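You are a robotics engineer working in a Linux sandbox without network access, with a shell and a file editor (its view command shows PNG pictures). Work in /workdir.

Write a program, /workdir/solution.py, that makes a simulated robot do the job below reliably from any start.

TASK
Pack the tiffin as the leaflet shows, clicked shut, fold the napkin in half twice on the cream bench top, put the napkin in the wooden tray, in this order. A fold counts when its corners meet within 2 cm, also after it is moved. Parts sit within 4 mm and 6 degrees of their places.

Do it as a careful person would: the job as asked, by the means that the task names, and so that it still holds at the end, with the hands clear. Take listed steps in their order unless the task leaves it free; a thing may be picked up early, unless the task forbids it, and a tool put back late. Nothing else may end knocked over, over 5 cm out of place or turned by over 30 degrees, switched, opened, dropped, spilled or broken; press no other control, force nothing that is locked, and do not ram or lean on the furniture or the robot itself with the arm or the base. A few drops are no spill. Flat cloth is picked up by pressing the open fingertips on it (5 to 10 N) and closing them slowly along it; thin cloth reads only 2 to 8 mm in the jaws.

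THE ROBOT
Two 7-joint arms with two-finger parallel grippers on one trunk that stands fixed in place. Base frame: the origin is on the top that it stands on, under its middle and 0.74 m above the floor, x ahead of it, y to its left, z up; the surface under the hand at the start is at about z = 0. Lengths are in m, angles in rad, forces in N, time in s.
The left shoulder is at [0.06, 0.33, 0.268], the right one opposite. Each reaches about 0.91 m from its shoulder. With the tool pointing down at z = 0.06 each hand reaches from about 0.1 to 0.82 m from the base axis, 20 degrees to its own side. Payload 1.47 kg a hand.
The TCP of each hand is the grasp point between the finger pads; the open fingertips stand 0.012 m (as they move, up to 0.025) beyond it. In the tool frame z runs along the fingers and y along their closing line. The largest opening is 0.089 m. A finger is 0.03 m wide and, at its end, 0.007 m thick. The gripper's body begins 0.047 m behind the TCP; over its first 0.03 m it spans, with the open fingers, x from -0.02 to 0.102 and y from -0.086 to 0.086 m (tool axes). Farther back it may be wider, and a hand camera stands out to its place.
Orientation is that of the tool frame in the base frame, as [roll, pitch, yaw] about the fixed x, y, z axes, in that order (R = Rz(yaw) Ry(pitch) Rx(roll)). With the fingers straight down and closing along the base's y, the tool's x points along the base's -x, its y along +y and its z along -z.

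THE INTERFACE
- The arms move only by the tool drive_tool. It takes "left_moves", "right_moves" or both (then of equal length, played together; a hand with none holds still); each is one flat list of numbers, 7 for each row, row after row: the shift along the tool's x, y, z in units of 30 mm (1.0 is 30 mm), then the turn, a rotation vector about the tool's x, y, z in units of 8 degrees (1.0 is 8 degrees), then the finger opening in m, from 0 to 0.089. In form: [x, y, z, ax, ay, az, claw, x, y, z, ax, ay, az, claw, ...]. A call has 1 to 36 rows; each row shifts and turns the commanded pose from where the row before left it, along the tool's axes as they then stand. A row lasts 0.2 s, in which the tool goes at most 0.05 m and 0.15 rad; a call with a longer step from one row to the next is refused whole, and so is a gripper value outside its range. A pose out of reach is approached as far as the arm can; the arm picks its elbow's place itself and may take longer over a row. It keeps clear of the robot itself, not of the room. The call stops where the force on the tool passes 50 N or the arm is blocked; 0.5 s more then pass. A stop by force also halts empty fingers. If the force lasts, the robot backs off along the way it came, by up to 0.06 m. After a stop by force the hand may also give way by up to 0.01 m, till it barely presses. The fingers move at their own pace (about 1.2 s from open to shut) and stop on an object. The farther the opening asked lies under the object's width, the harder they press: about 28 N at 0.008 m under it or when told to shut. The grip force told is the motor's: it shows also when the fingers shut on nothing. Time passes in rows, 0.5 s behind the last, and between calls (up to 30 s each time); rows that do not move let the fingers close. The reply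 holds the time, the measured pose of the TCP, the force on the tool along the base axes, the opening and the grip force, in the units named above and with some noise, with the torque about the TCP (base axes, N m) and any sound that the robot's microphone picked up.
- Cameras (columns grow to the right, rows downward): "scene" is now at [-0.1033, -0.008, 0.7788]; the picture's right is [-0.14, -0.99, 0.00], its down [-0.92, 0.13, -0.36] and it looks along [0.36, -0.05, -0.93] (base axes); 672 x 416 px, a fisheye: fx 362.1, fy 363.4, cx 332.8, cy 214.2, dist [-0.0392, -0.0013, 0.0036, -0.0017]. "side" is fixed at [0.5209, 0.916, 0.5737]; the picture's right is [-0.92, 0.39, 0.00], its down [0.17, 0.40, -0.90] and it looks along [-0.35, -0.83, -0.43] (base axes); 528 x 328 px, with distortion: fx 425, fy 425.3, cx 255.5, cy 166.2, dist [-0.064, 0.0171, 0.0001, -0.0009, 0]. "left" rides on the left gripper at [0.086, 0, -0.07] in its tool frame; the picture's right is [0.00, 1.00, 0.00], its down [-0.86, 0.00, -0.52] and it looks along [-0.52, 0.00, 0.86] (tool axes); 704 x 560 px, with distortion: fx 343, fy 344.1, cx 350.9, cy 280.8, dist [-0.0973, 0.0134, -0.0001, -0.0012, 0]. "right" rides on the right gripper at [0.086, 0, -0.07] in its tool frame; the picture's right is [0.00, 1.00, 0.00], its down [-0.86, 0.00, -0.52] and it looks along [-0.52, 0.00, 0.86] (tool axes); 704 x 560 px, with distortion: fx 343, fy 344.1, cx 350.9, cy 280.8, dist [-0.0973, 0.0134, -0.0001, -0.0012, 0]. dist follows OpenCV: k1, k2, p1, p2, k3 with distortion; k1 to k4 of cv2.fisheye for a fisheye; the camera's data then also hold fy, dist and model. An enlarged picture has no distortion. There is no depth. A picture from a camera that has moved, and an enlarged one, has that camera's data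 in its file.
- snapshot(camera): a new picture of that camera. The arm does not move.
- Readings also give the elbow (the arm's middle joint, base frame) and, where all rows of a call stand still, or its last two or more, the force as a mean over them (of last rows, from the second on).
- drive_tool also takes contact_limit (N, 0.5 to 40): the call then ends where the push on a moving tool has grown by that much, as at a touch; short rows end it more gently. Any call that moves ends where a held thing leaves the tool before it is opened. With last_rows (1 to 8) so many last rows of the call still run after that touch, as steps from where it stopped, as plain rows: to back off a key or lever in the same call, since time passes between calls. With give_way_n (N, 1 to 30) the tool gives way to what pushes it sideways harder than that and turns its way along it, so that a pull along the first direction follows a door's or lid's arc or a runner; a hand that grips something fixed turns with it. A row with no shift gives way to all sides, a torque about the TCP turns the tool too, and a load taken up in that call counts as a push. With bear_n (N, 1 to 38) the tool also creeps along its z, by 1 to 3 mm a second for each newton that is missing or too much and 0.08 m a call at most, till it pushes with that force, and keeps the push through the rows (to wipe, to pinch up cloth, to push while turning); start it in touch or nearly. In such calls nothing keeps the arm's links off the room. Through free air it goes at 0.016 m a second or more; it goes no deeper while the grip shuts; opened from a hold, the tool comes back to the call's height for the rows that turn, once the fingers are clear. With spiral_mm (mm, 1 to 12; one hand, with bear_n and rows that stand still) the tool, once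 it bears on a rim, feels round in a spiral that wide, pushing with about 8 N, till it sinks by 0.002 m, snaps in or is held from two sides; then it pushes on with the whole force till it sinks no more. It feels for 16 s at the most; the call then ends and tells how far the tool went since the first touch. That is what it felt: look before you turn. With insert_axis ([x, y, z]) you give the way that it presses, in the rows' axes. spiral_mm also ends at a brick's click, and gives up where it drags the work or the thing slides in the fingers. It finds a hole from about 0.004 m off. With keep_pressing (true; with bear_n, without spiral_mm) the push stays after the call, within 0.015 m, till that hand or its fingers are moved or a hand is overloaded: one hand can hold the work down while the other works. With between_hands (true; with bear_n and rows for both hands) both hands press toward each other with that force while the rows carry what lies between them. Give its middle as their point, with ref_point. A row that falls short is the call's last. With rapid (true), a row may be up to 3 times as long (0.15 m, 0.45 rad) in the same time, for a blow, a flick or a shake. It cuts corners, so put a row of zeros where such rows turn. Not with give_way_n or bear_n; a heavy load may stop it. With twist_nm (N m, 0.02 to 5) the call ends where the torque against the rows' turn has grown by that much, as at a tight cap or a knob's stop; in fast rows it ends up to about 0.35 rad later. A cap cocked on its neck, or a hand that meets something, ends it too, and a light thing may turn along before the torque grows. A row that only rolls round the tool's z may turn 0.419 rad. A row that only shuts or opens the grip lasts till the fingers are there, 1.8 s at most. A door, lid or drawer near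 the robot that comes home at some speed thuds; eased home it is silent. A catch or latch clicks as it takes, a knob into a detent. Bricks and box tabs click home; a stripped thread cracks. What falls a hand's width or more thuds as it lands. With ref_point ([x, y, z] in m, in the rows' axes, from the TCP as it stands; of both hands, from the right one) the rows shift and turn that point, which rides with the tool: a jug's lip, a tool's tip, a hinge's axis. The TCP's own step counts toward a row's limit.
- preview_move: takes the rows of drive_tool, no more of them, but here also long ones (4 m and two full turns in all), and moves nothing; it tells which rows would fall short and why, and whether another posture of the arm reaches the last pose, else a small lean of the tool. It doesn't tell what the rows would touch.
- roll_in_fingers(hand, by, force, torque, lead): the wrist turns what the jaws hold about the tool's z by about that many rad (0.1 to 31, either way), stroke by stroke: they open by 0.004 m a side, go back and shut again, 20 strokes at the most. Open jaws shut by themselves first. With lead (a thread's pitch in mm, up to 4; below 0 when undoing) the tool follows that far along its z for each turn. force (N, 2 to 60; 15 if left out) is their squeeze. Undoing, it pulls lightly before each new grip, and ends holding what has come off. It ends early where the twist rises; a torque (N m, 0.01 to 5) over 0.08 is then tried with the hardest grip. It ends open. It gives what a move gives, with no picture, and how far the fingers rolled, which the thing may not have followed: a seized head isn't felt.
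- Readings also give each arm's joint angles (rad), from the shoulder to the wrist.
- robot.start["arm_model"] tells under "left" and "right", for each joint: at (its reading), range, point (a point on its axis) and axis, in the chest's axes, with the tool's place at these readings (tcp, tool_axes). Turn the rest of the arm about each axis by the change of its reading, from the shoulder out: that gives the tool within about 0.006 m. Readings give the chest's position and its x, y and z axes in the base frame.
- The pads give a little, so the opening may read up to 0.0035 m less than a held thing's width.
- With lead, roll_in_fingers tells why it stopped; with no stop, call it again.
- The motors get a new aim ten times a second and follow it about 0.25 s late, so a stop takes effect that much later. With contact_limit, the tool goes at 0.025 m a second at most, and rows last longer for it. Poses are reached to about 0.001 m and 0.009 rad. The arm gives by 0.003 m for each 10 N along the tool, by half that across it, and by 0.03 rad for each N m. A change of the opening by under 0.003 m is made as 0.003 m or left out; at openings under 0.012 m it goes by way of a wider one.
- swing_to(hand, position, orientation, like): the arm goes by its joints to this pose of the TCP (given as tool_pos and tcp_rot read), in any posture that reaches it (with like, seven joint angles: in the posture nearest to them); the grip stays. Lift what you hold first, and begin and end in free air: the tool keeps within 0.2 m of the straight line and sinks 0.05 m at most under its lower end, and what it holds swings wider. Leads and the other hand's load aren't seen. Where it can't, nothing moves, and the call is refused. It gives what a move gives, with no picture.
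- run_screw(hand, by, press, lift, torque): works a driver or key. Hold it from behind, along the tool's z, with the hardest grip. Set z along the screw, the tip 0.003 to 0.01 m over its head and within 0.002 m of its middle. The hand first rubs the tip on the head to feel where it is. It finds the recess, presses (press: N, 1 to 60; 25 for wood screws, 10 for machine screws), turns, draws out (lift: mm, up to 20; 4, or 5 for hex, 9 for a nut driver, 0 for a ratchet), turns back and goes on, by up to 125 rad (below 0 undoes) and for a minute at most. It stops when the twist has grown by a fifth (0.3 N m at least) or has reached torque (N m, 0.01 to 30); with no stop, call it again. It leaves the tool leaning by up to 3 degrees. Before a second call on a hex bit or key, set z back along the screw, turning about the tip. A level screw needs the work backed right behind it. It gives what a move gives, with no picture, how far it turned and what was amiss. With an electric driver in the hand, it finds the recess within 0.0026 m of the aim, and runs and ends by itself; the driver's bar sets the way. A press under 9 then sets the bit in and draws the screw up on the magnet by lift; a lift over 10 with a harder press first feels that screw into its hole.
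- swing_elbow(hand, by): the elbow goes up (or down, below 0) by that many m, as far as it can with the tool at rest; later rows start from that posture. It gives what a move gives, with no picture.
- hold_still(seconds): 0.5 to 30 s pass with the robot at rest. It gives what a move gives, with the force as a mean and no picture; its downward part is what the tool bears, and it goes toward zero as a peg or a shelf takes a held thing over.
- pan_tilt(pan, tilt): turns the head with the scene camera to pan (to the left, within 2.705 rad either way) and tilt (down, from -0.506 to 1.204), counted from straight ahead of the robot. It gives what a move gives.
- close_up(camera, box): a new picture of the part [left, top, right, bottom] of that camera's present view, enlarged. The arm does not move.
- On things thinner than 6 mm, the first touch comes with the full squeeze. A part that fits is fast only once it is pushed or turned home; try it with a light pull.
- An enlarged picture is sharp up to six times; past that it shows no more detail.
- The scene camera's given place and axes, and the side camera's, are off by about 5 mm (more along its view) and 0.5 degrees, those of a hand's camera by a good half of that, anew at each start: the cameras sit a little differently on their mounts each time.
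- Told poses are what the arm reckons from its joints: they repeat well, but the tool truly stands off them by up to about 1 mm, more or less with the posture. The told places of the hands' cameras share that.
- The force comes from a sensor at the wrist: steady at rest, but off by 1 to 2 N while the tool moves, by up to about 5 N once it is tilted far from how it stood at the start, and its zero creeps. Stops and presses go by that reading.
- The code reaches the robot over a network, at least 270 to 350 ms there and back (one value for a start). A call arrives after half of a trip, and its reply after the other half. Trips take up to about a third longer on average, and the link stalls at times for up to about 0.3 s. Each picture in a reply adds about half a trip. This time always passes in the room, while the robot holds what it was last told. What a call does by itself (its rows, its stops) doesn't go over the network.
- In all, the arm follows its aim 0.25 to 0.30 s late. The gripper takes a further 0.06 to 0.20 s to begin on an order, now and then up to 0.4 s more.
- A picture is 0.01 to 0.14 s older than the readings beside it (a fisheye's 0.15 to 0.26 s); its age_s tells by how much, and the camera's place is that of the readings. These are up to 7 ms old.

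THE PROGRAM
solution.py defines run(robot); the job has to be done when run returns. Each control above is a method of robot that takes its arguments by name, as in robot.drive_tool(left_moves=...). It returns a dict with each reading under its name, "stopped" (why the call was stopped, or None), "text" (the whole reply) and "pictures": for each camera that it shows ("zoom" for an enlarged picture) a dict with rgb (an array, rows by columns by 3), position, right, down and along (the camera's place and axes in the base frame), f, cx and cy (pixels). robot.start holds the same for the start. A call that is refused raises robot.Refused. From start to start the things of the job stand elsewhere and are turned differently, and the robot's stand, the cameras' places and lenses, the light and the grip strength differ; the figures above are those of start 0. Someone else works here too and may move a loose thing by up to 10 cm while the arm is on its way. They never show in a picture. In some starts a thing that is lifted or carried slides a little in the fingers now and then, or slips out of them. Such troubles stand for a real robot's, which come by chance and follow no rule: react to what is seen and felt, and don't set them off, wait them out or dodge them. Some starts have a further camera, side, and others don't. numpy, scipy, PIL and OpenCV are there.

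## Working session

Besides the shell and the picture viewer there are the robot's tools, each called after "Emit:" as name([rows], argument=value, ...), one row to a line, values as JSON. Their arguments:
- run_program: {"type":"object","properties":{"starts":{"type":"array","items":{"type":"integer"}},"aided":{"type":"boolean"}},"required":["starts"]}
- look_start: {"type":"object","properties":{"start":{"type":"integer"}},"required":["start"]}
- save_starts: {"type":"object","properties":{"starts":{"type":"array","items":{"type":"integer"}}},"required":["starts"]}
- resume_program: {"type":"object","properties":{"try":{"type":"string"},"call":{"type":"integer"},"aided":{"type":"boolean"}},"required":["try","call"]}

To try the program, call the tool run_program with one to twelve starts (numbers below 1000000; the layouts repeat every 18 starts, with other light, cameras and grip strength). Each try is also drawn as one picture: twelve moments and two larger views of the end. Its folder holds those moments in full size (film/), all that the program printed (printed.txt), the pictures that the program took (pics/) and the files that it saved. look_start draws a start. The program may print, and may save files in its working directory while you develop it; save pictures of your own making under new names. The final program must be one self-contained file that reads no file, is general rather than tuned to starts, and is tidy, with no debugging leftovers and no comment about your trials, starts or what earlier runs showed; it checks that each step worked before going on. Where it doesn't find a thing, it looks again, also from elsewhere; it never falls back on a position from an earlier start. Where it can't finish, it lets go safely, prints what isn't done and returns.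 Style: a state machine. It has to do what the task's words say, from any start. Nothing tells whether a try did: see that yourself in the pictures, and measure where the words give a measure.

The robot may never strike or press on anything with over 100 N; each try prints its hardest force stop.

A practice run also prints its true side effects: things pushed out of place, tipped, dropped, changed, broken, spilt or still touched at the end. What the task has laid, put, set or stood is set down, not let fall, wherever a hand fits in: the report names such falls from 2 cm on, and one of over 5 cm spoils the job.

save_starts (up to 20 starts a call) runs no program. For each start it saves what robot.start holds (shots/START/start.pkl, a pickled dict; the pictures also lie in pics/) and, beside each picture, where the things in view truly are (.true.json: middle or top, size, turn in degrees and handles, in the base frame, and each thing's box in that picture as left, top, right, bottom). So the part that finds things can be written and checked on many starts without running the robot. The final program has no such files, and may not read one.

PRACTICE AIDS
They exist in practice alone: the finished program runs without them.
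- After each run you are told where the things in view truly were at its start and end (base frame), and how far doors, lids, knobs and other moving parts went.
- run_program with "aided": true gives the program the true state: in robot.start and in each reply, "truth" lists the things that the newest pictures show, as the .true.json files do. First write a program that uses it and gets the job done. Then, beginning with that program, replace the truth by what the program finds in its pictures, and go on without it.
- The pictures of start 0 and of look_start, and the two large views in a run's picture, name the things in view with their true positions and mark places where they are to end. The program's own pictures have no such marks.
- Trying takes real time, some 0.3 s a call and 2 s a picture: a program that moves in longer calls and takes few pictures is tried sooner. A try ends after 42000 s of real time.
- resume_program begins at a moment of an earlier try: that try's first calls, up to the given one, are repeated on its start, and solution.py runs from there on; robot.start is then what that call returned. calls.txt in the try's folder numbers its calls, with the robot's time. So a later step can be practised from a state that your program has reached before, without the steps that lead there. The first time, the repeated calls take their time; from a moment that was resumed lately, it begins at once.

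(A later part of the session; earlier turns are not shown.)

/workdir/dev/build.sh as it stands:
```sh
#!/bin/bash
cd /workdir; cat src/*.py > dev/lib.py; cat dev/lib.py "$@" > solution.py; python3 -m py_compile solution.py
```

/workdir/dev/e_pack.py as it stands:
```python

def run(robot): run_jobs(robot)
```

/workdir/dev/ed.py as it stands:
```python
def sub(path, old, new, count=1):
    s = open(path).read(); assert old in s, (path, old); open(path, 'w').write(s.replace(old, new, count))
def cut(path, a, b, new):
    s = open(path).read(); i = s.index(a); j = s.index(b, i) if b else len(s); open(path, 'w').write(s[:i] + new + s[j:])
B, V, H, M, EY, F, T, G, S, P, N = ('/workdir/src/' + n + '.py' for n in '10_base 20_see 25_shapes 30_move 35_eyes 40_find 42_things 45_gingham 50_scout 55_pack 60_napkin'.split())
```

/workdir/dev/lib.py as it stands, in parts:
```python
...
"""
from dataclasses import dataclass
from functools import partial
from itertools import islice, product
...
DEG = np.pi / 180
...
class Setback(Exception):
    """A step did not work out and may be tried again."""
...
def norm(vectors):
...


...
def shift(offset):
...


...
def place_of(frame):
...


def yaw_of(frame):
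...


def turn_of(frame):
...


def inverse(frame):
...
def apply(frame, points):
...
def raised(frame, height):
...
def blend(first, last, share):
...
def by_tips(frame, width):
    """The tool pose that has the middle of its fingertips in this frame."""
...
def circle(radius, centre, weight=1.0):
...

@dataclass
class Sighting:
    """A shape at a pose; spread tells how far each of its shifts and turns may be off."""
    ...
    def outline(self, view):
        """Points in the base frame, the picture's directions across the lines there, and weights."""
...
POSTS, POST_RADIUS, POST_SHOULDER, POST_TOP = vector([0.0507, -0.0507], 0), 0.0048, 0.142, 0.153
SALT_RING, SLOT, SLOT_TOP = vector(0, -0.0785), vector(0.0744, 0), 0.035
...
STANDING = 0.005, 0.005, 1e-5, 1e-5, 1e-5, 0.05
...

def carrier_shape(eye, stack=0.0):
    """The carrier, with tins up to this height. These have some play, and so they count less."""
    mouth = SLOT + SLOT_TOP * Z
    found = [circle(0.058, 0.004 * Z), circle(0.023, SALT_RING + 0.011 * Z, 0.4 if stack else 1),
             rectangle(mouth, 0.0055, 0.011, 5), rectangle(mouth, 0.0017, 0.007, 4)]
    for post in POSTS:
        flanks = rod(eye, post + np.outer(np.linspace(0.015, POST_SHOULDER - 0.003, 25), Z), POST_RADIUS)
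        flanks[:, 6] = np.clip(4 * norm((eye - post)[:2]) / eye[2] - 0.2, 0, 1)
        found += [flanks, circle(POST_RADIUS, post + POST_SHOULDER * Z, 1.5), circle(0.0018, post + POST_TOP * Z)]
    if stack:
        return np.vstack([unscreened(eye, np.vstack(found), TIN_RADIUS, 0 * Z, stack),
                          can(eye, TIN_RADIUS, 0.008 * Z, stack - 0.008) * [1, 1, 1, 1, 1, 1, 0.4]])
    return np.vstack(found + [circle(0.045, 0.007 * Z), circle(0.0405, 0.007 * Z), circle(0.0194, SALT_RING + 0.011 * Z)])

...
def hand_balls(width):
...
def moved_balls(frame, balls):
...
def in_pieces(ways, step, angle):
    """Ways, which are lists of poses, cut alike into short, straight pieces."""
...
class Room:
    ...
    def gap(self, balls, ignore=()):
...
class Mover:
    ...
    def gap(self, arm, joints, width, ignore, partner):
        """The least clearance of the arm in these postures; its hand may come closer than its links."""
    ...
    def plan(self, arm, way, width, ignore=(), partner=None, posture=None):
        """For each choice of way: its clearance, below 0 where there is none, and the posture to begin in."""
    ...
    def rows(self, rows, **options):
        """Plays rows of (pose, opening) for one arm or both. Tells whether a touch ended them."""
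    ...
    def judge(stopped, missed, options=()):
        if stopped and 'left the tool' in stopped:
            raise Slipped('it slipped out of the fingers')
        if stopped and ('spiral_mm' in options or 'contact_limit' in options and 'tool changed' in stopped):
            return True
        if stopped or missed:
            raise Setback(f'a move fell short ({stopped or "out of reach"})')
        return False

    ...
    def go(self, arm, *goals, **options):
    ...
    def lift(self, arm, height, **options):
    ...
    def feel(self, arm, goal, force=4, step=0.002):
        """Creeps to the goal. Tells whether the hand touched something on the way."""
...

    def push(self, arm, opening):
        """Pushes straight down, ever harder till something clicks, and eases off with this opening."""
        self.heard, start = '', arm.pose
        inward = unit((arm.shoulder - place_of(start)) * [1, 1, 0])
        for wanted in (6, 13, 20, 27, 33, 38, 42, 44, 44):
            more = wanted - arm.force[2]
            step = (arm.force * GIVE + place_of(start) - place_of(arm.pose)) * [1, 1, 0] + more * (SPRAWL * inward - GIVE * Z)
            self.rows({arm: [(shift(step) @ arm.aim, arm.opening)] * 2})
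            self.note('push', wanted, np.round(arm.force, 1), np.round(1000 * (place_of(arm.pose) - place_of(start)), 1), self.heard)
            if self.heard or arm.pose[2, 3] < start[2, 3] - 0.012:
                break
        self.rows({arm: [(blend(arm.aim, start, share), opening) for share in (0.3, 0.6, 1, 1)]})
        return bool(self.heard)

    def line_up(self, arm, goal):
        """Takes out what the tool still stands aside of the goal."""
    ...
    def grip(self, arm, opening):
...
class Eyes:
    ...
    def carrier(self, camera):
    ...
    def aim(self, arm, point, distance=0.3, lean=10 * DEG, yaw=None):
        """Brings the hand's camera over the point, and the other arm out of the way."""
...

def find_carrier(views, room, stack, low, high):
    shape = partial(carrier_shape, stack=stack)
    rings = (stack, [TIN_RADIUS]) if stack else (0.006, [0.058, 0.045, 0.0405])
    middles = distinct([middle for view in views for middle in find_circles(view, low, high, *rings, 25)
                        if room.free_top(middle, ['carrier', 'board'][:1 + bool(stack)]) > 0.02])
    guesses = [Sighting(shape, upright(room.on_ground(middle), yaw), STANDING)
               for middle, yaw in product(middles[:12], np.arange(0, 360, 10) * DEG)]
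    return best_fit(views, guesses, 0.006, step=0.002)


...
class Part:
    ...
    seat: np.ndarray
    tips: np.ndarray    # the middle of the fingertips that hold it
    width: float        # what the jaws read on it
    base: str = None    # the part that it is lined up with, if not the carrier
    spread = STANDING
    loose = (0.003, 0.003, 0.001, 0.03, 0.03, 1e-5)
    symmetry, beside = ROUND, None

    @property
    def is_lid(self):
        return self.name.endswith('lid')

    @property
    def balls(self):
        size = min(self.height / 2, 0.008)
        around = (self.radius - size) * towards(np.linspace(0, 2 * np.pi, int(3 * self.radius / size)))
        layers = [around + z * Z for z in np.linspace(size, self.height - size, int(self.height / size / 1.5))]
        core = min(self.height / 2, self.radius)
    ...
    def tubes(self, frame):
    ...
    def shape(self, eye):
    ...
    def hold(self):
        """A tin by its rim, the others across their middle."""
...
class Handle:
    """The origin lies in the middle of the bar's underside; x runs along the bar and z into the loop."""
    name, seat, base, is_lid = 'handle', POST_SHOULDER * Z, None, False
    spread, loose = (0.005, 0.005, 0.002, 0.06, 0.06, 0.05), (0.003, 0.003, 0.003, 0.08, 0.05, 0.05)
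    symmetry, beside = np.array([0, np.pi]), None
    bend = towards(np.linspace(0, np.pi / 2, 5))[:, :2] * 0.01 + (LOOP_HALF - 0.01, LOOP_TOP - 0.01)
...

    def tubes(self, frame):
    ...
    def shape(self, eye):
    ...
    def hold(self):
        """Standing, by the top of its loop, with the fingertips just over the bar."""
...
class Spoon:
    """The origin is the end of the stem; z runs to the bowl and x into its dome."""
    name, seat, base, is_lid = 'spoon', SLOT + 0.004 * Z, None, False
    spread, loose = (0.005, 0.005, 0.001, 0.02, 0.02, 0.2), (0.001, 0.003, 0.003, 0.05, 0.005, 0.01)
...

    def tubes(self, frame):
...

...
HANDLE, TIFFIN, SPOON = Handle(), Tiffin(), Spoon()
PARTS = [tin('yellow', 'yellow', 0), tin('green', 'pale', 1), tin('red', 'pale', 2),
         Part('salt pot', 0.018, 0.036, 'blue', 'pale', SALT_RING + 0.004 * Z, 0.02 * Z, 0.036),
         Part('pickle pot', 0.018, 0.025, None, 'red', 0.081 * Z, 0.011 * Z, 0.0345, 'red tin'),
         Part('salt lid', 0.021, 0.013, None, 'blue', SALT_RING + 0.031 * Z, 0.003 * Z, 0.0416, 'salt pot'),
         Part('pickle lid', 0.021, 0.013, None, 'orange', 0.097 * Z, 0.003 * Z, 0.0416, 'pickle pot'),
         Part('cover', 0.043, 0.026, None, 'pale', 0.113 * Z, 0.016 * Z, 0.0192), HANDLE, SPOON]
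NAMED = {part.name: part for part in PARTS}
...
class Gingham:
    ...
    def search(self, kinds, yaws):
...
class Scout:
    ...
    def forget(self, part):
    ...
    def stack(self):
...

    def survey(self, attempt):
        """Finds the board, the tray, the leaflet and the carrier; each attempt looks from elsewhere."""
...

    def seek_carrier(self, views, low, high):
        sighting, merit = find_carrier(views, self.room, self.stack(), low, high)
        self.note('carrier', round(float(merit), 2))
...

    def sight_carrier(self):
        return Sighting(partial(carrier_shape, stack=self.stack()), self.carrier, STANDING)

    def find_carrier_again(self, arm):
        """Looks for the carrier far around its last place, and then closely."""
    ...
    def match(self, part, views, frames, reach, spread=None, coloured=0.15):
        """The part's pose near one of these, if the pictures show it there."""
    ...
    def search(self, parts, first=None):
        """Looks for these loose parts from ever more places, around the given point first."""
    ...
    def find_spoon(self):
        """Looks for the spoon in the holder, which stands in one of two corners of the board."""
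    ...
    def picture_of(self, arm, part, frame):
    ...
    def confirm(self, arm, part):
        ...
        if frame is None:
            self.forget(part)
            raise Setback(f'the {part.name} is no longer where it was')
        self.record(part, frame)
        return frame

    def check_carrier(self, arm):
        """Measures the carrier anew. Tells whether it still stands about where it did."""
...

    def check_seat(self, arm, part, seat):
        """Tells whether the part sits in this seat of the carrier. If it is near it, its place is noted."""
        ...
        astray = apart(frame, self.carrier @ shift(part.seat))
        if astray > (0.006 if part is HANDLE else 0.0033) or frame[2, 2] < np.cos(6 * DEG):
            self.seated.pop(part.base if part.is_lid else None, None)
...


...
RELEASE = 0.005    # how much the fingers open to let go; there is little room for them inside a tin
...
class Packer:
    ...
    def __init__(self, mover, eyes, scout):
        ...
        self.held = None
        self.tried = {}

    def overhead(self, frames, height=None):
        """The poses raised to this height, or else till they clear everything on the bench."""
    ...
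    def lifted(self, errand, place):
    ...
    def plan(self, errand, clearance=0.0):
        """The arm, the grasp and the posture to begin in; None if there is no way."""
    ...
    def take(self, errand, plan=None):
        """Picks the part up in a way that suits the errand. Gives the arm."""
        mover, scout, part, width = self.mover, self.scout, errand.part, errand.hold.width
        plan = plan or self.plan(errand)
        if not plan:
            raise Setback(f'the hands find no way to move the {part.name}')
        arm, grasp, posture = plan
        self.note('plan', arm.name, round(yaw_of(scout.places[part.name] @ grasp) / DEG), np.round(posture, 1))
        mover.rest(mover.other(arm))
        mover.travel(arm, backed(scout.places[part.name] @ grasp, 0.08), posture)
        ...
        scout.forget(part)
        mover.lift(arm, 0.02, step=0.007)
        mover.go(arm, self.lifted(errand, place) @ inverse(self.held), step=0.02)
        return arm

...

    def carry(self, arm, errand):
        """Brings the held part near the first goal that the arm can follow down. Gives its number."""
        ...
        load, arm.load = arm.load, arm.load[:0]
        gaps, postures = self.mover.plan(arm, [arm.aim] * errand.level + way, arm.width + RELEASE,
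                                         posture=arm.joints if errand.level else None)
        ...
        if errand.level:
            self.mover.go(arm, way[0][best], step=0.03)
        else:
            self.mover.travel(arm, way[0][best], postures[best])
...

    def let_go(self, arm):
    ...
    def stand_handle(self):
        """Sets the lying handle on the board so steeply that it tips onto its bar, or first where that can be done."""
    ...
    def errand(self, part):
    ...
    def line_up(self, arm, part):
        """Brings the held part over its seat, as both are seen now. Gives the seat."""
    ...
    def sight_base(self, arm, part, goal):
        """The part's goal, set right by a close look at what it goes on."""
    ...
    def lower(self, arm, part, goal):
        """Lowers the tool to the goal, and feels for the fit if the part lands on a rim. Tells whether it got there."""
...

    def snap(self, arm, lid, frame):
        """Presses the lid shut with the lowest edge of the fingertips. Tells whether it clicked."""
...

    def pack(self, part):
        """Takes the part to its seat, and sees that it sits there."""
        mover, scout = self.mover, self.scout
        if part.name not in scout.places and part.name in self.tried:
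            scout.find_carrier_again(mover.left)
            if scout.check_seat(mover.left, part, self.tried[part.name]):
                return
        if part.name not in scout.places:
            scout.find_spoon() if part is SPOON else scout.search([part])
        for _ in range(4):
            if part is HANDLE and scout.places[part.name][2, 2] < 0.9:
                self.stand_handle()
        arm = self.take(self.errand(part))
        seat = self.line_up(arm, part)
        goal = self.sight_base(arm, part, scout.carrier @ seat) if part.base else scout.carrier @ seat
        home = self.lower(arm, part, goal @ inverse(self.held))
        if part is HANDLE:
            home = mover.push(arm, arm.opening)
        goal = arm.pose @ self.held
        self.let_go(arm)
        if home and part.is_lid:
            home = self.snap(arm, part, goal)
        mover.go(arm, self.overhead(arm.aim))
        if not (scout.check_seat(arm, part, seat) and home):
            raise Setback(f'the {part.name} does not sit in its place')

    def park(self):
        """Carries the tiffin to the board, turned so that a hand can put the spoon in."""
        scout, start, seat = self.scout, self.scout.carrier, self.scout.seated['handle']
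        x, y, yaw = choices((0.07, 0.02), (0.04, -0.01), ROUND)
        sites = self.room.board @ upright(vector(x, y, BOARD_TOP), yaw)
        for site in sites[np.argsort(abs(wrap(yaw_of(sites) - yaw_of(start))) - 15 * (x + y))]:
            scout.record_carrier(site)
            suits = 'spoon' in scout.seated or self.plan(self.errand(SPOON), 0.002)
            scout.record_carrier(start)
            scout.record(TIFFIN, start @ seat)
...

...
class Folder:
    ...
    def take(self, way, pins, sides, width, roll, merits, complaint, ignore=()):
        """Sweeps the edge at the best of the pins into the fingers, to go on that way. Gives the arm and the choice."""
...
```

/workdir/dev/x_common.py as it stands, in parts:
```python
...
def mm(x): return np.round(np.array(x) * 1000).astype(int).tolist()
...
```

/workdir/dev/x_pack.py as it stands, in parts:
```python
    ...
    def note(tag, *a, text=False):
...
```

```bash
cd /workdir
PYTHONPATH=dev python3 - <<'E'
from ed import *
# carrier outline with seated parts
sub(H, '''def carrier_shape(eye, stack=0.0):
    """The carrier, with tins up to this height. These have some play, and so they count less."""''', '''def carrier_shape(eye, stack=0.0, bare_posts=True):
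    """The carrier, with tins up to this height. These have some play, and so they count less."""''')
sub(H, "found += [flanks, circle(POST_RADIUS, post + POST_SHOULDER * Z, 1.5), circle(0.0018, post + POST_TOP * Z)]",
       "found += [flanks, circle(0.0018, post + POST_TOP * Z)]\n        found += [circle(POST_RADIUS, post + POST_SHOULDER * Z, 1.5)] * bare_posts")
sub(S, "    def survey(self, attempt):", '''    def outline(self, eye):
        """The carrier's outline as it is packed by now."""
        shown = [NAMED[name] for name in ('salt lid', 'handle') if name in self.seated]
        return np.vstack([carrier_shape(eye, self.stack(), HANDLE not in shown)]
                         + [part.shape(eye - part.seat) + [*part.seat, 0, 0, 0, 0] for part in shown])

    def survey(self, attempt):''')
sub(S, "Sighting(partial(carrier_shape, stack=self.stack()), self.carrier, STANDING)", "Sighting(self.outline, self.carrier, STANDING)")
sub(S, "find_carrier(views, self.room, self.stack(), low, high)", "find_carrier(views, self.room, self.outline, self.stack(), low, high)")
sub(F, "def find_carrier(views, room, stack, low, high):\n    shape = partial(carrier_shape, stack=stack)\n", "def find_carrier(views, room, shape, stack, low, high):\n")
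sub(T, "@dataclass\nclass Part:", "@dataclass(eq=False)\nclass Part:")
sub(S, "        self.forget(part)\n        if not self.check_carrier(arm):", """        self.forget(part)
        if part is SPOON:
            self.eyes.aim(arm, apply(self.carrier, SLOT + 0.06 * Z), 0.27, 35 * DEG, yaw_of(self.carrier))
        if not self.check_carrier(arm):""")
sub(S, "(0.006 if part is HANDLE else 0.0033)", "(0.006 if part is HANDLE else 0.004)")
sub(S, "    def check_seat(self, arm, part, seat):", '''    def pickle_astray(self, arm):
        """The pickle lid's pose, and the step from there to the middle of the red tin and the carrier."""
        self.check_carrier(arm)
        parts = NAMED['red tin'], NAMED['pickle lid']
        homes = [self.carrier @ shift(part.seat) for part in parts]
        view = self.picture_of(arm, parts[0], homes[0])
        red, lid = (self.match(part, [view], [home], 0.008) for part, home in zip(parts, homes))
        self.note('confirm', parts[0], red, self.last); self.note('confirm', parts[1], lid, self.last)
        if red is None or lid is None:
            raise Setback('the pickle pot is not to be seen in the red tin')
        return lid, place_of(0.7 * red + 0.3 * homes[0] - lid) * [1, 1, 0]

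    def check_seat(self, arm, part, seat):''')
# mover
sub(M, """    def push(self, arm, opening):
        \"\"\"Pushes straight down, ever harder till something clicks, and eases off with this opening.\"\"\"""", """    def push(self, arm):
        \"\"\"Pushes straight down, ever harder till something clicks, and eases off. Tells whether it clicked.\"\"\"""")
sub(M, "        self.rows({arm: [(blend(arm.aim, start, share), opening) for share in (0.3, 0.6, 1, 1)]})\n", """        with suppress(Slipped):
            self.rows({arm: [(blend(arm.aim, start, share), arm.opening) for share in (0.3, 0.6, 1, 1)]})
""")
sub(B, "from dataclasses import dataclass\n", "from contextlib import suppress\nfrom dataclasses import dataclass\n")
sub(M, "'contact_limit' in options and 'tool changed' in stopped)", "'contact_limit' in options and 'force' in stopped)")
# packer
sub(P, """        mover.lift(arm, 0.02, step=0.007)
        mover.go(arm, self.lifted(errand, place) @ inverse(self.held), step=0.02)
""", """        mover.lift(arm, 0.02 if errand.level else 0.05, step=0.008)
""")
sub(P, """        gaps, postures = self.mover.plan(arm, [arm.aim] * errand.level + way, arm.width + RELEASE,""", """        start = [self.lifted(errand, arm.aim @ self.held) @ inverse(self.held)] * errand.level
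        gaps, postures = self.mover.plan(arm, start + way, arm.width + RELEASE,""")
sub(P, "            self.mover.go(arm, way[0][best], step=0.03)\n", "            self.skim(arm, way[0][best], errand.height)\n")
sub(P, "    def carry(self, arm, errand):", '''    def skim(self, arm, goal, least=None):
        """Carries the part straight to the tool's goal, and no higher than the things on the bench call for."""
        loose = [self.room.tubes[part.name][0][2] for part in PARTS[:8] if part.name in self.scout.places]
        least = least or max(loose, default=0.02) + 0.01
        ends = np.array([arm.aim, goal]) @ self.held
        way = np.array(in_pieces([self.overhead(ends, least) @ inverse(self.held)], 0.02, 0.12)[0])
        rises, balls = np.arange(0, 0.2, 0.01), np.vstack([hand_balls(arm.width), arm.load])
        needed = ((self.room.gap(moved_balls(raised(way[:, None], rises), balls)) < 0.012) * (rises + 0.01)).max(1)
        needed[-1] = ends[1, 2, 3] - least
        steps = np.arange(len(way))
        heights = (needed - 0.03 * np.maximum(abs(steps[:, None] - steps) - 1, 0)).max(1)
        self.note('skim', mm(least), mm(heights))
        self.mover.go(arm, *raised(way, heights), goal, step=0.025)

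    def carry(self, arm, errand):''')
cut(P, "    def snap(self, arm, lid, frame):", "    def pack(self, part):", '''    def touch_top(self, arm, lid, frame):
        """Sets the lowest edge of the fingertips on the middle of the lid."""
        self.mover.grip(arm, 0.014)
        edge = shift(np.clip(arm.aim[2, 0] / 10, -0.006, 0.006) * X)
        top = by_tips(shift(apply(frame, lid.height * Z)) @ turn_of(arm.aim) @ edge, 0.014)
        self.mover.go(arm, raised(top, 0.008), step=0.015)
        self.mover.line_up(arm, top)
        self.mover.feel(arm, raised(arm.aim, -0.013), 3)
        self.note('top', np.round(1000 * (place_of(arm.pose) - place_of(top)), 1))

    def clear_off(self, arm):
        """Raises the empty hand, whose fingertips may have borne on something."""
        goal = self.overhead(arm.aim)
        with suppress(Slipped):
            self.mover.lift(arm, 0.01, step=0.005)
        self.mover.go(arm, goal)

    def centre_pickle(self, arm, lid):
        """Slides the pickle pot, which stands loose, to the middle by the fingertips on its lid."""
        for _ in range(3):
            frame, step = self.scout.pickle_astray(arm)
            self.note('astray', np.round(1000 * step, 1))
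            if norm(step) < self.LIMIT:
                return
            self.touch_top(arm, lid, frame)
            slide = [(shift(share * step) @ arm.aim, arm.opening) for share in (0, 0, 0, 0, 0.25, 0.5, 0.75, 1, 1, 1)]
            self.mover.rows({arm: slide}, bear_n=4, insert_axis=(-arm.aim[2, :3]).tolist())
            self.clear_off(arm)
    LIMIT = 0.0008

''')
cut(P, "    def pack(self, part):", "    def park(self):", '''    def pack(self, part):
        """Takes the part to its seat, and sees that it sits there."""
        mover, scout = self.mover, self.scout
        if part.name in self.tried and (part.name not in scout.places or part.name in self.clicked):
            scout.find_carrier_again(mover.left)
            fast = part.name in self.clicked or not (part.is_lid or part is HANDLE)
            if scout.check_seat(mover.left, part, self.tried[part.name]) and fast:
                return
            if part.name in self.clicked:
                raise Setback(f'the {part.name} clicked, but is not seen in its place')
        if part.name not in scout.places:
            scout.find_spoon() if part is SPOON else scout.search([part])
        for _ in range(4):
            if part is HANDLE and scout.places[part.name][2, 2] < 0.9:
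                self.stand_handle()
        arm = self.take(self.errand(part))
        seat = self.line_up(arm, part)
        goal = self.sight_base(arm, part, scout.carrier @ seat) if part.base else scout.carrier @ seat
        home = self.lower(arm, part, goal @ inverse(self.held))
        if part is HANDLE:
            home = mover.push(arm)
        goal = arm.pose @ self.held
        self.let_go(arm)
        if home and part.is_lid:
            self.touch_top(arm, part, goal)
            home = mover.push(arm)
        if home and (part.is_lid or part is HANDLE):
            self.clicked.add(part.name)
        self.clear_off(arm)
        if home and part.name == 'pickle lid':
            self.centre_pickle(arm, part)
        if not (scout.check_seat(arm, part, seat) and home):
            raise Setback(f'the {part.name} does not sit in its place')

''')
sub(P, "        self.tried = {}\n", "        self.tried, self.clicked = {}, set()\n")
E
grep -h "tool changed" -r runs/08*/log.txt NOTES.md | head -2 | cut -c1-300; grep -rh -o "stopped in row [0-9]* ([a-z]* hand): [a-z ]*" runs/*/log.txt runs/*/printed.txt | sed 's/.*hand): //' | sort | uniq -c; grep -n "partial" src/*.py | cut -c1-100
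```

```text
      2 it sank and bears again
      5 the arm was blocked 
      6 the force 
      4 the force  
      7 the force on the tool changed 
     13 the force on the tool changed  
      2 the force on the tool changed by as muc
      2 the force on the tool changed by as muc stops so far
      3 the force on the tool changed by as much
      2 the force on the tool changed by as much as was asked
      2 the force on the tool passed its limit at 
      1 the held thing left the tool
src/10_base.py:10:from functools import partial
```

```bash
cd /workdir && PYTHONPATH=dev python3 - <<'E'
from ed import *
sub(B, "from functools import partial\n", "")
sub(S, '''    def check_seat(self, arm, part, seat):
        """Tells whether the part sits in this seat of the carrier. If it is near it, its place is noted."""''', '''    def check_seat(self, arm, part, seat, felt):
        """Tells whether the part is seen in this seat, and was felt to go home. If it is only near, that is noted."""''')
sub(S, "if astray > (0.006 if part is HANDLE else 0.004) or frame[2, 2] < np.cos(6 * DEG):", "if not felt or astray > (0.006 if part is HANDLE else 0.004) or frame[2, 2] < np.cos(6 * DEG):")
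sub(P, """            fast = part.name in self.clicked or not (part.is_lid or part is HANDLE)
            if scout.check_seat(mover.left, part, self.tried[part.name]) and fast:
""", """            if scout.check_seat(mover.left, part, self.tried[part.name], part.name in self.clicked or not part.clicks):
""")
sub(P, "        if home and (part.is_lid or part is HANDLE):", "        if home and part.clicks:")
sub(P, "if not (scout.check_seat(arm, part, seat) and home):", "if not scout.check_seat(arm, part, seat, home):")
sub(T, "    @property\n    def balls(self):", "    clicks = is_lid\n\n    @property\n    def balls(self):")
sub(T, "name, seat, base, is_lid = 'handle', POST_SHOULDER * Z, None, False", "name, seat, base, is_lid, clicks = 'handle', POST_SHOULDER * Z, None, False, True")
sub(T, "name, seat, base, is_lid = 'spoon', SLOT + 0.004 * Z, None, False", "name, seat, base, is_lid, clicks = 'spoon', SLOT + 0.004 * Z, None, False, False")
sub(P, """        plan = plan or self.plan(errand)
        if not plan:
""", """        plan = plan or self.plan(errand)
        if not plan:
            errand.hold.slack = 0.007
            plan = self.plan(errand)
        if not plan:
""")
E
dev/build.sh dev/x_common.py dev/x_pack.py dev/e_pack.py; python3 -c "import solution"; grep -n "handle" runs/084_start8/log.txt runs/084_start1/log.txt | cut -c1-170; sed -n '/DONE cover/,/SETBACK handle/p' runs/084_start8/log.txt | cut -c1-120
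```

```text
runs/084_start8/log.txt:13:87 find handle [2, 4, -1] (0.79, 0.91)
runs/084_start8/log.txt:127:453 confirm handle [2, 3, 0] (0.92, 1.0)
runs/084_start8/log.txt:128:455 confirm handle [1, 3, 0] (0.93, 1.0)
runs/084_start8/log.txt:132:496 find handle [0, 4, -1] (0.82, 0.95)
runs/084_start8/log.txt:134:504 confirm handle [0, 3, 0] (0.84, 1.0)
runs/084_start8/log.txt:135:506 confirm handle [0, 3, 1] (0.8, 1.0)
runs/084_start8/log.txt:136:510 SETBACK handle the fingers met something on the way to the handle  [[-0.08, -0.04, -0.04, 2.75, -0.35, 0.44, -1.33], [-0.56, -0.63, 0.26, 
runs/084_start8/log.txt:138:513 confirm handle [0, 3, 1] (0.82, 1.0)
runs/084_start8/log.txt:139:515 confirm handle [0, 3, 1] (0.79, 1.0)
runs/084_start8/log.txt:143:544 find handle [1, 1, -3] (0.79, 1.0)
runs/084_start8/log.txt:145:550 confirm handle [-1, 1, -3] (0.96, 0.85)
runs/084_start8/log.txt:146:552 confirm handle [-1, 1, -3] (0.92, 1.0)
runs/084_start8/log.txt:158:590 seat handle [-2, 0, -4] (0.75, 1.0) [-3, 0, 0] true [0, -1, 22] 0
runs/084_start8/log.txt:159:590 DONE handle call 334
runs/084_start1/log.txt:13:86 find handle [-3, -3, -2] (0.7, 1.0)
runs/084_start1/log.txt:135:507 confirm handle [-2, 0, 0] (0.89, 1.0)
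runs/084_start1/log.txt:136:509 confirm handle [-2, 0, 1] (0.91, 1.0)
runs/084_start1/log.txt:140:546 find handle [-3, 0, -1] (0.82, 1.0)
runs/084_start1/log.txt:142:553 confirm handle [-2, 0, 0] (0.87, 1.0)
runs/084_start1/log.txt:143:555 confirm handle [-2, 0, 1] (0.86, 1.0)
runs/084_start1/log.txt:147:588 find handle [0, 1, -4] (0.8, 0.99)
runs/084_start1/log.txt:149:595 confirm handle [0, 1, -2] (0.98, 0.51)
runs/084_start1/log.txt:150:597 confirm handle [0, 1, -1] (0.94, 0.51)
runs/084_start1/log.txt:163:633 seat handle [1, 4, -3] (0.75, 1.0) [3, 0, 0] true [1, 0, 22] 0
runs/084_start1/log.txt:164:633 DONE handle call 343
443 DONE cover call 247
443 plan left -37 [-2.1 -0.1 -0.1  2.7 -2.8 -0.8  0.1]
453 confirm handle [2, 3, 0] (0.92, 1.0)
455 confirm handle [1, 3, 0] (0.93, 1.0)
462 grip 0.0121 [-0.5  0.1  0.1] [ 0.1 -0.7  0.5]
476 held [0.3 1.5 0.5] [ 0.3 -0.9 -0.3] 0.96
481 down [0, 0, 3]
496 find handle [0, 4, -1] (0.82, 0.95)
496 plan left -88 [-0.1 -0.3  0.   2.7 -0.3  0.7 -1.4]
504 confirm handle [0, 3, 0] (0.84, 1.0)
506 confirm handle [0, 3, 1] (0.8, 1.0)
510 SETBACK handle the fingers met something on the way to the handle  [[-0.08, -0.04, -0.04, 2.75, -0.35, 0.44, -1.33],
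```

Emit:
run_program(starts=[4,6,15,17,19,26], aided=true)

```text
start 4: the program ran to its end; ended at 787 s after 415 calls; force stops 0; side effects: none; picture: runs/085_start4/film.png
truly, at the start (base frame, m): tiffin carrier middle [0.328, 0.012, 0.077], turned 55.0 degrees; yellow tin middle [0.467, 0.335, 0.029], turned -90.0 degrees; green tin middle [0.467, 0.215, 0.029], turned -90.0 degrees; red tin middle [0.35, 0.335, 0.029], turned -90.0 degrees; pickle pot middle [0.26, 0.372, 0.022], turned -90.0 degrees; steel cover middle [0.35, 0.215, 0.022], turned -90.0 degrees; tiffin spoon middle [0.209, 0.37, 0.066], turned -90.0 degrees; salt pot middle [0.26, 0.308, 0.027], turned -90.0 degrees; pickle lid middle [0.26, 0.245, 0.016], turned 90.0 degrees; carrying handle middle [0.113, 0.197, 0.007], turned -28.0 degrees; salt lid middle [0.26, 0.177, 0.016], turned 90.0 degrees; napkin middle [0.356, -0.179, 0.015], its own corners [[0.338, -0.231, 0.001], [0.256, -0.178, 0.03], [0.315, -0.034, 0.006], [0.496, -0.2, 0.0]], 40% lying open; cream bench top top [0.332, -0.075, 0.0], turned 90.0 degrees; napkin tray top [0.312, -0.454, 0.005], turned -92.0 degrees; leaflet middle [0.592, -0.15, 0.133], turned -95.0 degrees; yellow chopping board middle [0.352, 0.275, 0.023], turned -90.0 degrees
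truly, at the end (base frame, m): tiffin carrier middle [0.446, 0.302, 0.086], turned 15.0 degrees; yellow tin middle [0.43, 0.32, 0.034], turned -136.0 degrees; green tin middle [0.43, 0.32, 0.07], turned -136.0 degrees; red tin middle [0.431, 0.319, 0.106], turned -134.0 degrees; pickle pot middle [0.43, 0.32, 0.102], turned -120.0 degrees; steel cover middle [0.429, 0.32, 0.135], turned -136.0 degrees; tiffin spoon middle [0.5, 0.324, 0.062], turned 104.0 degrees; salt pot middle [0.451, 0.245, 0.031], turned -135.0 degrees; pickle lid middle [0.43, 0.32, 0.112], turned -16.0 degrees; carrying handle middle [0.43, 0.32, 0.173], turned 15.0 degrees; salt lid middle [0.451, 0.245, 0.046], turned 45.0 degrees; napkin middle [0.355, -0.177, 0.014], its own corners [[0.338, -0.231, 0.001], [0.256, -0.179, 0.028], [0.312, -0.029, 0.001], [0.496, -0.2, 0.0]], 41% lying open; cream bench top top [0.332, -0.075, 0.0], turned 90.0 degrees; napkin tray top [0.312, -0.454, 0.005], turned -92.0 degrees; yellow t-shirt middle [0.63, 0.379, 0.032], its own corners (two of the hem, then the upper outer ends) [[0.551, 0.375, 0.001], [0.623, 0.383, 0.001], [0.679, 0.281, 0.001], [0.575, 0.456, 0.001]], the middle of its top edge [0.714, 0.356, 0.005], 21% lying open; yellow chopping board middle [0.352, 0.275, 0.023], turned -90.0 degrees
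SETBACK handle a move fell short (out of reach)
SETBACK spoon the spoon does not sit in its place
SETBACK spoon the spoon is no longer where it was

start 6: the program ran to its end; ended at 487 s after 271 calls; force stops 0; side effects: none; picture: runs/085_start6/film.png
truly, at the start (base frame, m): tiffin carrier middle [0.325, -0.078, 0.077], turned 115.0 degrees; yellow tin middle [0.459, 0.233, 0.029], turned -90.0 degrees; green tin middle [0.458, 0.113, 0.029], turned -90.0 degrees; red tin middle [0.342, 0.266, 0.029], turned 176.0 degrees; pickle pot middle [0.252, 0.271, 0.022], turned -90.0 degrees; steel cover middle [0.341, 0.114, 0.022], turned -90.0 degrees; tiffin spoon middle [0.201, 0.27, 0.066], turned -90.0 degrees; salt pot middle [0.224, 0.213, 0.027], turned 171.0 degrees; pickle lid middle [0.252, 0.144, 0.016], turned 90.0 degrees; carrying handle middle [0.146, 0.168, 0.007], turned 102.0 degrees; salt lid middle [0.251, 0.076, 0.016], turned 90.0 degrees; napkin middle [0.355, -0.281, 0.014], its own corners [[0.338, -0.331, 0.001], [0.257, -0.277, 0.03], [0.315, -0.147, 0.022], [0.478, -0.305, 0.001]], 39% lying open; cream bench top top [0.332, -0.175, 0.0], turned 90.0 degrees; napkin tray top [0.26, -0.611, 0.005], turned -93.0 degrees; yellow chopping board middle [0.344, 0.174, 0.023], turned -90.0 degrees; leaflet middle [0.577, -0.263, 0.133], turned -92.0 degrees
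truly, at the end (base frame, m): tiffin carrier middle [0.325, -0.078, 0.077], turned 115.0 degrees; yellow tin middle [0.309, -0.098, 0.025], turned -95.0 degrees; green tin middle [0.31, -0.097, 0.061], turned -96.0 degrees; red tin middle [0.31, -0.097, 0.097], turned 170.0 degrees; pickle pot middle [0.31, -0.097, 0.094], turned -96.0 degrees; steel cover middle [0.309, -0.098, 0.126], turned -96.0 degrees; tiffin spoon middle [0.202, 0.27, 0.066], turned -90.0 degrees; salt pot middle [0.38, -0.065, 0.022], turned 180.0 degrees; pickle lid middle [0.31, -0.097, 0.103], turned 84.0 degrees; carrying handle middle [0.146, 0.168, 0.007], turned 102.0 degrees; salt lid middle [0.38, -0.065, 0.037], turned 84.0 degrees; napkin middle [0.355, -0.281, 0.014], its own corners [[0.338, -0.331, 0.001], [0.257, -0.277, 0.03], [0.315, -0.147, 0.022], [0.478, -0.305, 0.001]], 39% lying open; cream bench top top [0.332, -0.175, 0.0], turned 90.0 degrees; napkin tray top [0.26, -0.611, 0.005], turned -93.0 degrees; yellow chopping board middle [0.344, 0.174, 0.023], turned -90.0 degrees
SETBACK handle the fingers met something on the way to the handle
SETBACK handle the fingers met something on the way to the handle

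start 15: the program ran to its end; ended at 710 s after 394 calls; force stops 0; side effects: none; picture: runs/085_start15/film.png
truly, at the start (base frame, m): tiffin carrier middle [0.364, 0.229, 0.077], turned 69.0 degrees; yellow tin middle [0.467, 0.535, 0.029], turned -90.0 degrees; green tin middle [0.467, 0.415, 0.029], turned -90.0 degrees; red tin middle [0.35, 0.535, 0.029], turned -90.0 degrees; pickle pot middle [0.26, 0.572, 0.022], turned -90.0 degrees; steel cover middle [0.35, 0.415, 0.022], turned -90.0 degrees; tiffin spoon middle [0.209, 0.57, 0.066], turned -90.0 degrees; salt pot middle [0.26, 0.508, 0.027], turned -90.0 degrees; pickle lid middle [0.247, 0.419, 0.016], turned 20.0 degrees; carrying handle middle [0.141, 0.475, 0.007], turned 103.0 degrees; salt lid middle [0.224, 0.358, 0.016], turned 88.0 degrees; napkin middle [0.356, 0.02, 0.014], its own corners [[0.338, -0.031, 0.001], [0.256, 0.02, 0.026], [0.322, 0.168, 0.001], [0.48, -0.002, 0.001]], 40% lying open; cream bench top top [0.332, 0.125, 0.0], turned 90.0 degrees; napkin tray top [0.313, -0.199, 0.005], turned -80.0 degrees; leaflet middle [0.58, 0.026, 0.133], turned -91.0 degrees; red tape gun middle [0.241, 0.939, 0.029], turned 10.0 degrees
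truly, at the end (base frame, m): tiffin carrier middle [0.443, 0.492, 0.086], turned 15.0 degrees; yellow tin middle [0.427, 0.51, 0.034], turned -135.0 degrees; green tin middle [0.428, 0.509, 0.07], turned -135.0 degrees; red tin middle [0.429, 0.51, 0.106], turned -135.0 degrees; pickle pot middle [0.429, 0.511, 0.103], turned -151.0 degrees; steel cover middle [0.429, 0.509, 0.135], turned -151.0 degrees; tiffin spoon middle [0.241, 0.542, 0.014], turned -55.0 degrees; salt pot middle [0.448, 0.435, 0.031], turned -134.0 degrees; pickle lid middle [0.429, 0.511, 0.112], turned -86.0 degrees; carrying handle middle [0.427, 0.51, 0.173], turned 15.0 degrees; salt lid middle [0.448, 0.435, 0.046], turned 28.0 degrees; napkin middle [0.356, 0.02, 0.014], its own corners [[0.338, -0.031, 0.001], [0.256, 0.02, 0.026], [0.322, 0.168, 0.001], [0.48, -0.002, 0.001]], 40% lying open; cream bench top top [0.332, 0.125, 0.0], turned 90.0 degrees; napkin tray top [0.313, -0.199, 0.005], turned -80.0 degrees; yellow t-shirt middle [0.63, 0.58, 0.032], its own corners (two of the hem, then the upper outer ends) [[0.551, 0.575, 0.001], [0.623, 0.583, 0.001], [0.679, 0.481, 0.001], [0.575, 0.656, 0.001]], the middle of its top edge [0.714, 0.557, 0.005], 21% lying open; yellow chopping board middle [0.352, 0.475, 0.023], turned -90.0 degrees
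SETBACK spoon a move fell short (stopped in row 7 (left hand): the arm was
SETBACK spoon the spoon is not to be seen

start 17: the program ran to its end; ended at 824 s after 461 calls; force stops 0; side effects: none; picture: runs/085_start17/film.png
truly, at the start (base frame, m): tiffin carrier middle [0.309, 0.25, 0.077], turned -102.0 degrees; yellow tin middle [0.417, 0.585, 0.029], turned -90.0 degrees; green tin middle [0.417, 0.465, 0.029], turned -90.0 degrees; red tin middle [0.307, 0.613, 0.029], turned 103.0 degrees; pickle pot middle [0.21, 0.622, 0.022], turned -90.0 degrees; steel cover middle [0.307, 0.505, 0.022], turned -91.0 degrees; tiffin spoon middle [0.159, 0.62, 0.066], turned -90.0 degrees; salt pot middle [0.206, 0.509, 0.027], turned -4.0 degrees; pickle lid middle [0.295, 0.403, 0.016], turned 152.0 degrees; carrying handle middle [0.098, 0.454, 0.012], turned -44.0 degrees; salt lid middle [0.21, 0.427, 0.016], turned 90.0 degrees; napkin middle [0.306, 0.07, 0.015], its own corners [[0.288, 0.019, 0.001], [0.206, 0.072, 0.03], [0.262, 0.203, 0.031], [0.458, 0.036, 0.003]], 39% lying open; cream bench top top [0.282, 0.175, 0.0], turned 90.0 degrees; napkin tray top [0.264, -0.183, 0.005], turned -85.0 degrees; leaflet middle [0.555, 0.062, 0.133], turned -91.0 degrees; wooden tray middle [0.264, -0.183, 0.011], turned -85.0 degrees
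truly, at the end (base frame, m): tiffin carrier middle [0.309, 0.25, 0.077], turned -102.0 degrees; yellow tin middle [0.334, 0.256, 0.025], turned -88.0 degrees; green tin middle [0.334, 0.256, 0.061], turned -88.0 degrees; red tin middle [0.334, 0.256, 0.097], turned 106.0 degrees; pickle pot middle [0.334, 0.255, 0.094], turned -88.0 degrees; steel cover middle [0.333, 0.255, 0.126], turned -88.0 degrees; tiffin spoon middle [0.159, 0.62, 0.066], turned -90.0 degrees; salt pot middle [0.257, 0.272, 0.022], turned -46.0 degrees; pickle lid middle [0.334, 0.255, 0.103], turned 154.0 degrees; carrying handle middle [0.336, 0.447, 0.016], turned 0.0 degrees; salt lid middle [0.257, 0.272, 0.037], turned 48.0 degrees; napkin middle [0.306, 0.07, 0.015], its own corners [[0.288, 0.019, 0.001], [0.206, 0.072, 0.03], [0.262, 0.203, 0.031], [0.458, 0.036, 0.003]], 39% lying open; cream bench top top [0.282, 0.175, 0.0], turned 90.0 degrees; napkin tray top [0.264, -0.183, 0.005], turned -85.0 degrees; yellow chopping board middle [0.302, 0.525, 0.023], turned -90.0 degrees; yellow t-shirt middle [0.58, 0.63, 0.032], its own corners (two of the hem, then the upper outer ends) [[0.501, 0.625, 0.001], [0.573, 0.633, 0.001], [0.629, 0.531, 0.001], [0.525, 0.706, 0.001]], the middle of its top edge [0.664, 0.607, 0.005], 21% lying open
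SETBACK handle the hands find no way to move the handle
SETBACK handle the hands find no way to move the handle

start 19: the program ran to its end; ended at 628 s after 335 calls; force stops 0; side effects: none; picture: runs/085_start19/film.png
truly, at the start (base frame, m): tiffin carrier middle [0.271, 0.029, 0.077], turned -91.0 degrees; yellow tin middle [0.462, 0.327, 0.029], turned -92.0 degrees; green tin middle [0.457, 0.207, 0.029], turned -92.0 degrees; red tin middle [0.345, 0.332, 0.029], turned -92.0 degrees; pickle pot middle [0.256, 0.372, 0.022], turned -92.0 degrees; steel cover middle [0.336, 0.185, 0.022], turned 90.0 degrees; tiffin spoon middle [0.205, 0.372, 0.066], turned -92.0 degrees; salt pot middle [0.254, 0.308, 0.027], turned -92.0 degrees; pickle lid middle [0.251, 0.246, 0.016], turned 88.0 degrees; carrying handle middle [0.156, 0.197, 0.014], turned 128.0 degrees; salt lid middle [0.249, 0.178, 0.016], turned 88.0 degrees; napkin middle [0.356, -0.179, 0.014], its own corners [[0.338, -0.231, 0.001], [0.256, -0.178, 0.03], [0.315, -0.033, 0.001], [0.506, -0.215, 0.003]], 41% lying open; cream bench top top [0.332, -0.075, 0.0], turned 90.0 degrees; napkin tray top [0.317, -0.454, 0.005], turned -84.0 degrees; leaflet middle [0.603, -0.175, 0.133], turned -87.0 degrees; yellow chopping board middle [0.344, 0.272, 0.023], turned -92.0 degrees
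truly, at the end (base frame, m): tiffin carrier middle [0.271, 0.029, 0.077], turned -91.0 degrees; yellow tin middle [0.293, 0.039, 0.025], turned -93.0 degrees; green tin middle [0.293, 0.04, 0.061], turned -95.0 degrees; red tin middle [0.294, 0.041, 0.097], turned -95.0 degrees; pickle pot middle [0.295, 0.04, 0.094], turned -96.0 degrees; steel cover middle [0.296, 0.041, 0.126], turned 86.0 degrees; tiffin spoon middle [0.205, 0.372, 0.066], turned -92.0 degrees; salt pot middle [0.215, 0.041, 0.022], turned 117.0 degrees; pickle lid middle [0.295, 0.04, 0.103], turned 80.0 degrees; carrying handle middle [0.393, 0.234, 0.016], turned 119.0 degrees; salt lid middle [0.215, 0.041, 0.037], turned 72.0 degrees; napkin middle [0.356, -0.179, 0.014], its own corners [[0.338, -0.231, 0.001], [0.256, -0.178, 0.03], [0.315, -0.033, 0.001], [0.506, -0.215, 0.003]], 41% lying open; cream bench top top [0.332, -0.075, 0.0], turned 90.0 degrees; napkin tray top [0.317, -0.454, 0.005], turned -84.0 degrees; yellow chopping board middle [0.344, 0.272, 0.023], turned -92.0 degrees; yellow t-shirt middle [0.63, 0.38, 0.032], its own corners (two of the hem, then the upper outer ends) [[0.551, 0.375, 0.001], [0.623, 0.383, 0.001], [0.679, 0.281, 0.001], [0.575, 0.456, 0.001]], the middle of its top edge [0.714, 0.357, 0.005], 21% lying open
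SETBACK yellow tin the yellow tin is no longer where it was
SETBACK handle the fingers met something on the way to the handle
SETBACK handle the fingers met something on the way to the handle

start 26: the program ran to its end; ended at 54 s after 19 calls; force stops 0; side effects: none; picture: runs/085_start26/film.png
truly, at the start (base frame, m): tiffin carrier middle [0.311, 0.247, 0.077], turned 177.0 degrees; yellow tin middle [0.456, 0.579, 0.029], turned -6.0 degrees; green tin middle [0.466, 0.393, 0.029], turned -22.0 degrees; red tin middle [0.337, 0.558, 0.029], turned -2.0 degrees; pickle pot middle [0.25, 0.57, 0.022], turned -88.0 degrees; steel cover middle [0.346, 0.416, 0.022], turned -88.0 degrees; tiffin spoon middle [0.199, 0.566, 0.066], turned -88.0 degrees; salt pot middle [0.253, 0.506, 0.027], turned -88.0 degrees; pickle lid middle [0.255, 0.443, 0.016], turned 92.0 degrees; carrying handle middle [0.112, 0.441, 0.007], turned -34.0 degrees; salt lid middle [0.257, 0.375, 0.016], turned 92.0 degrees; napkin middle [0.355, 0.021, 0.014], its own corners [[0.338, -0.031, 0.001], [0.256, 0.022, 0.03], [0.315, 0.167, 0.001], [0.493, 0.004, 0.0]], 40% lying open; cream bench top top [0.332, 0.125, 0.0], turned 90.0 degrees; napkin tray top [0.315, -0.224, 0.005], turned -90.0 degrees; leaflet middle [0.579, 0.043, 0.133], turned -85.0 degrees; wooden tray middle [0.315, -0.224, 0.011], turned -90.0 degrees
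truly, at the end (base frame, m): tiffin carrier middle [0.311, 0.247, 0.077], turned 177.0 degrees; yellow tin middle [0.456, 0.579, 0.029], turned -6.0 degrees; green tin middle [0.466, 0.393, 0.029], turned -22.0 degrees; red tin middle [0.337, 0.558, 0.029], turned -2.0 degrees; pickle pot middle [0.25, 0.57, 0.022], turned -88.0 degrees; steel cover middle [0.346, 0.416, 0.022], turned -88.0 degrees; tiffin spoon middle [0.199, 0.566, 0.066], turned -88.0 degrees; salt pot middle [0.253, 0.506, 0.027], turned -88.0 degrees; pickle lid middle [0.255, 0.443, 0.016], turned 92.0 degrees; carrying handle middle [0.112, 0.441, 0.007], turned -34.0 degrees; salt lid middle [0.257, 0.375, 0.016], turned 92.0 degrees; napkin middle [0.355, 0.021, 0.014], its own corners [[0.338, -0.031, 0.001], [0.256, 0.022, 0.03], [0.315, 0.167, 0.001], [0.493, 0.004, 0.0]], 40% lying open; cream bench top top [0.332, 0.125, 0.0], turned 90.0 degrees; napkin tray top [0.315, -0.224, 0.005], turned -90.0 degrees
SETBACK right there is no clear way for the arm
SETBACK right there is no clear way for the arm
SETBACK right there is no clear way for the arm
```

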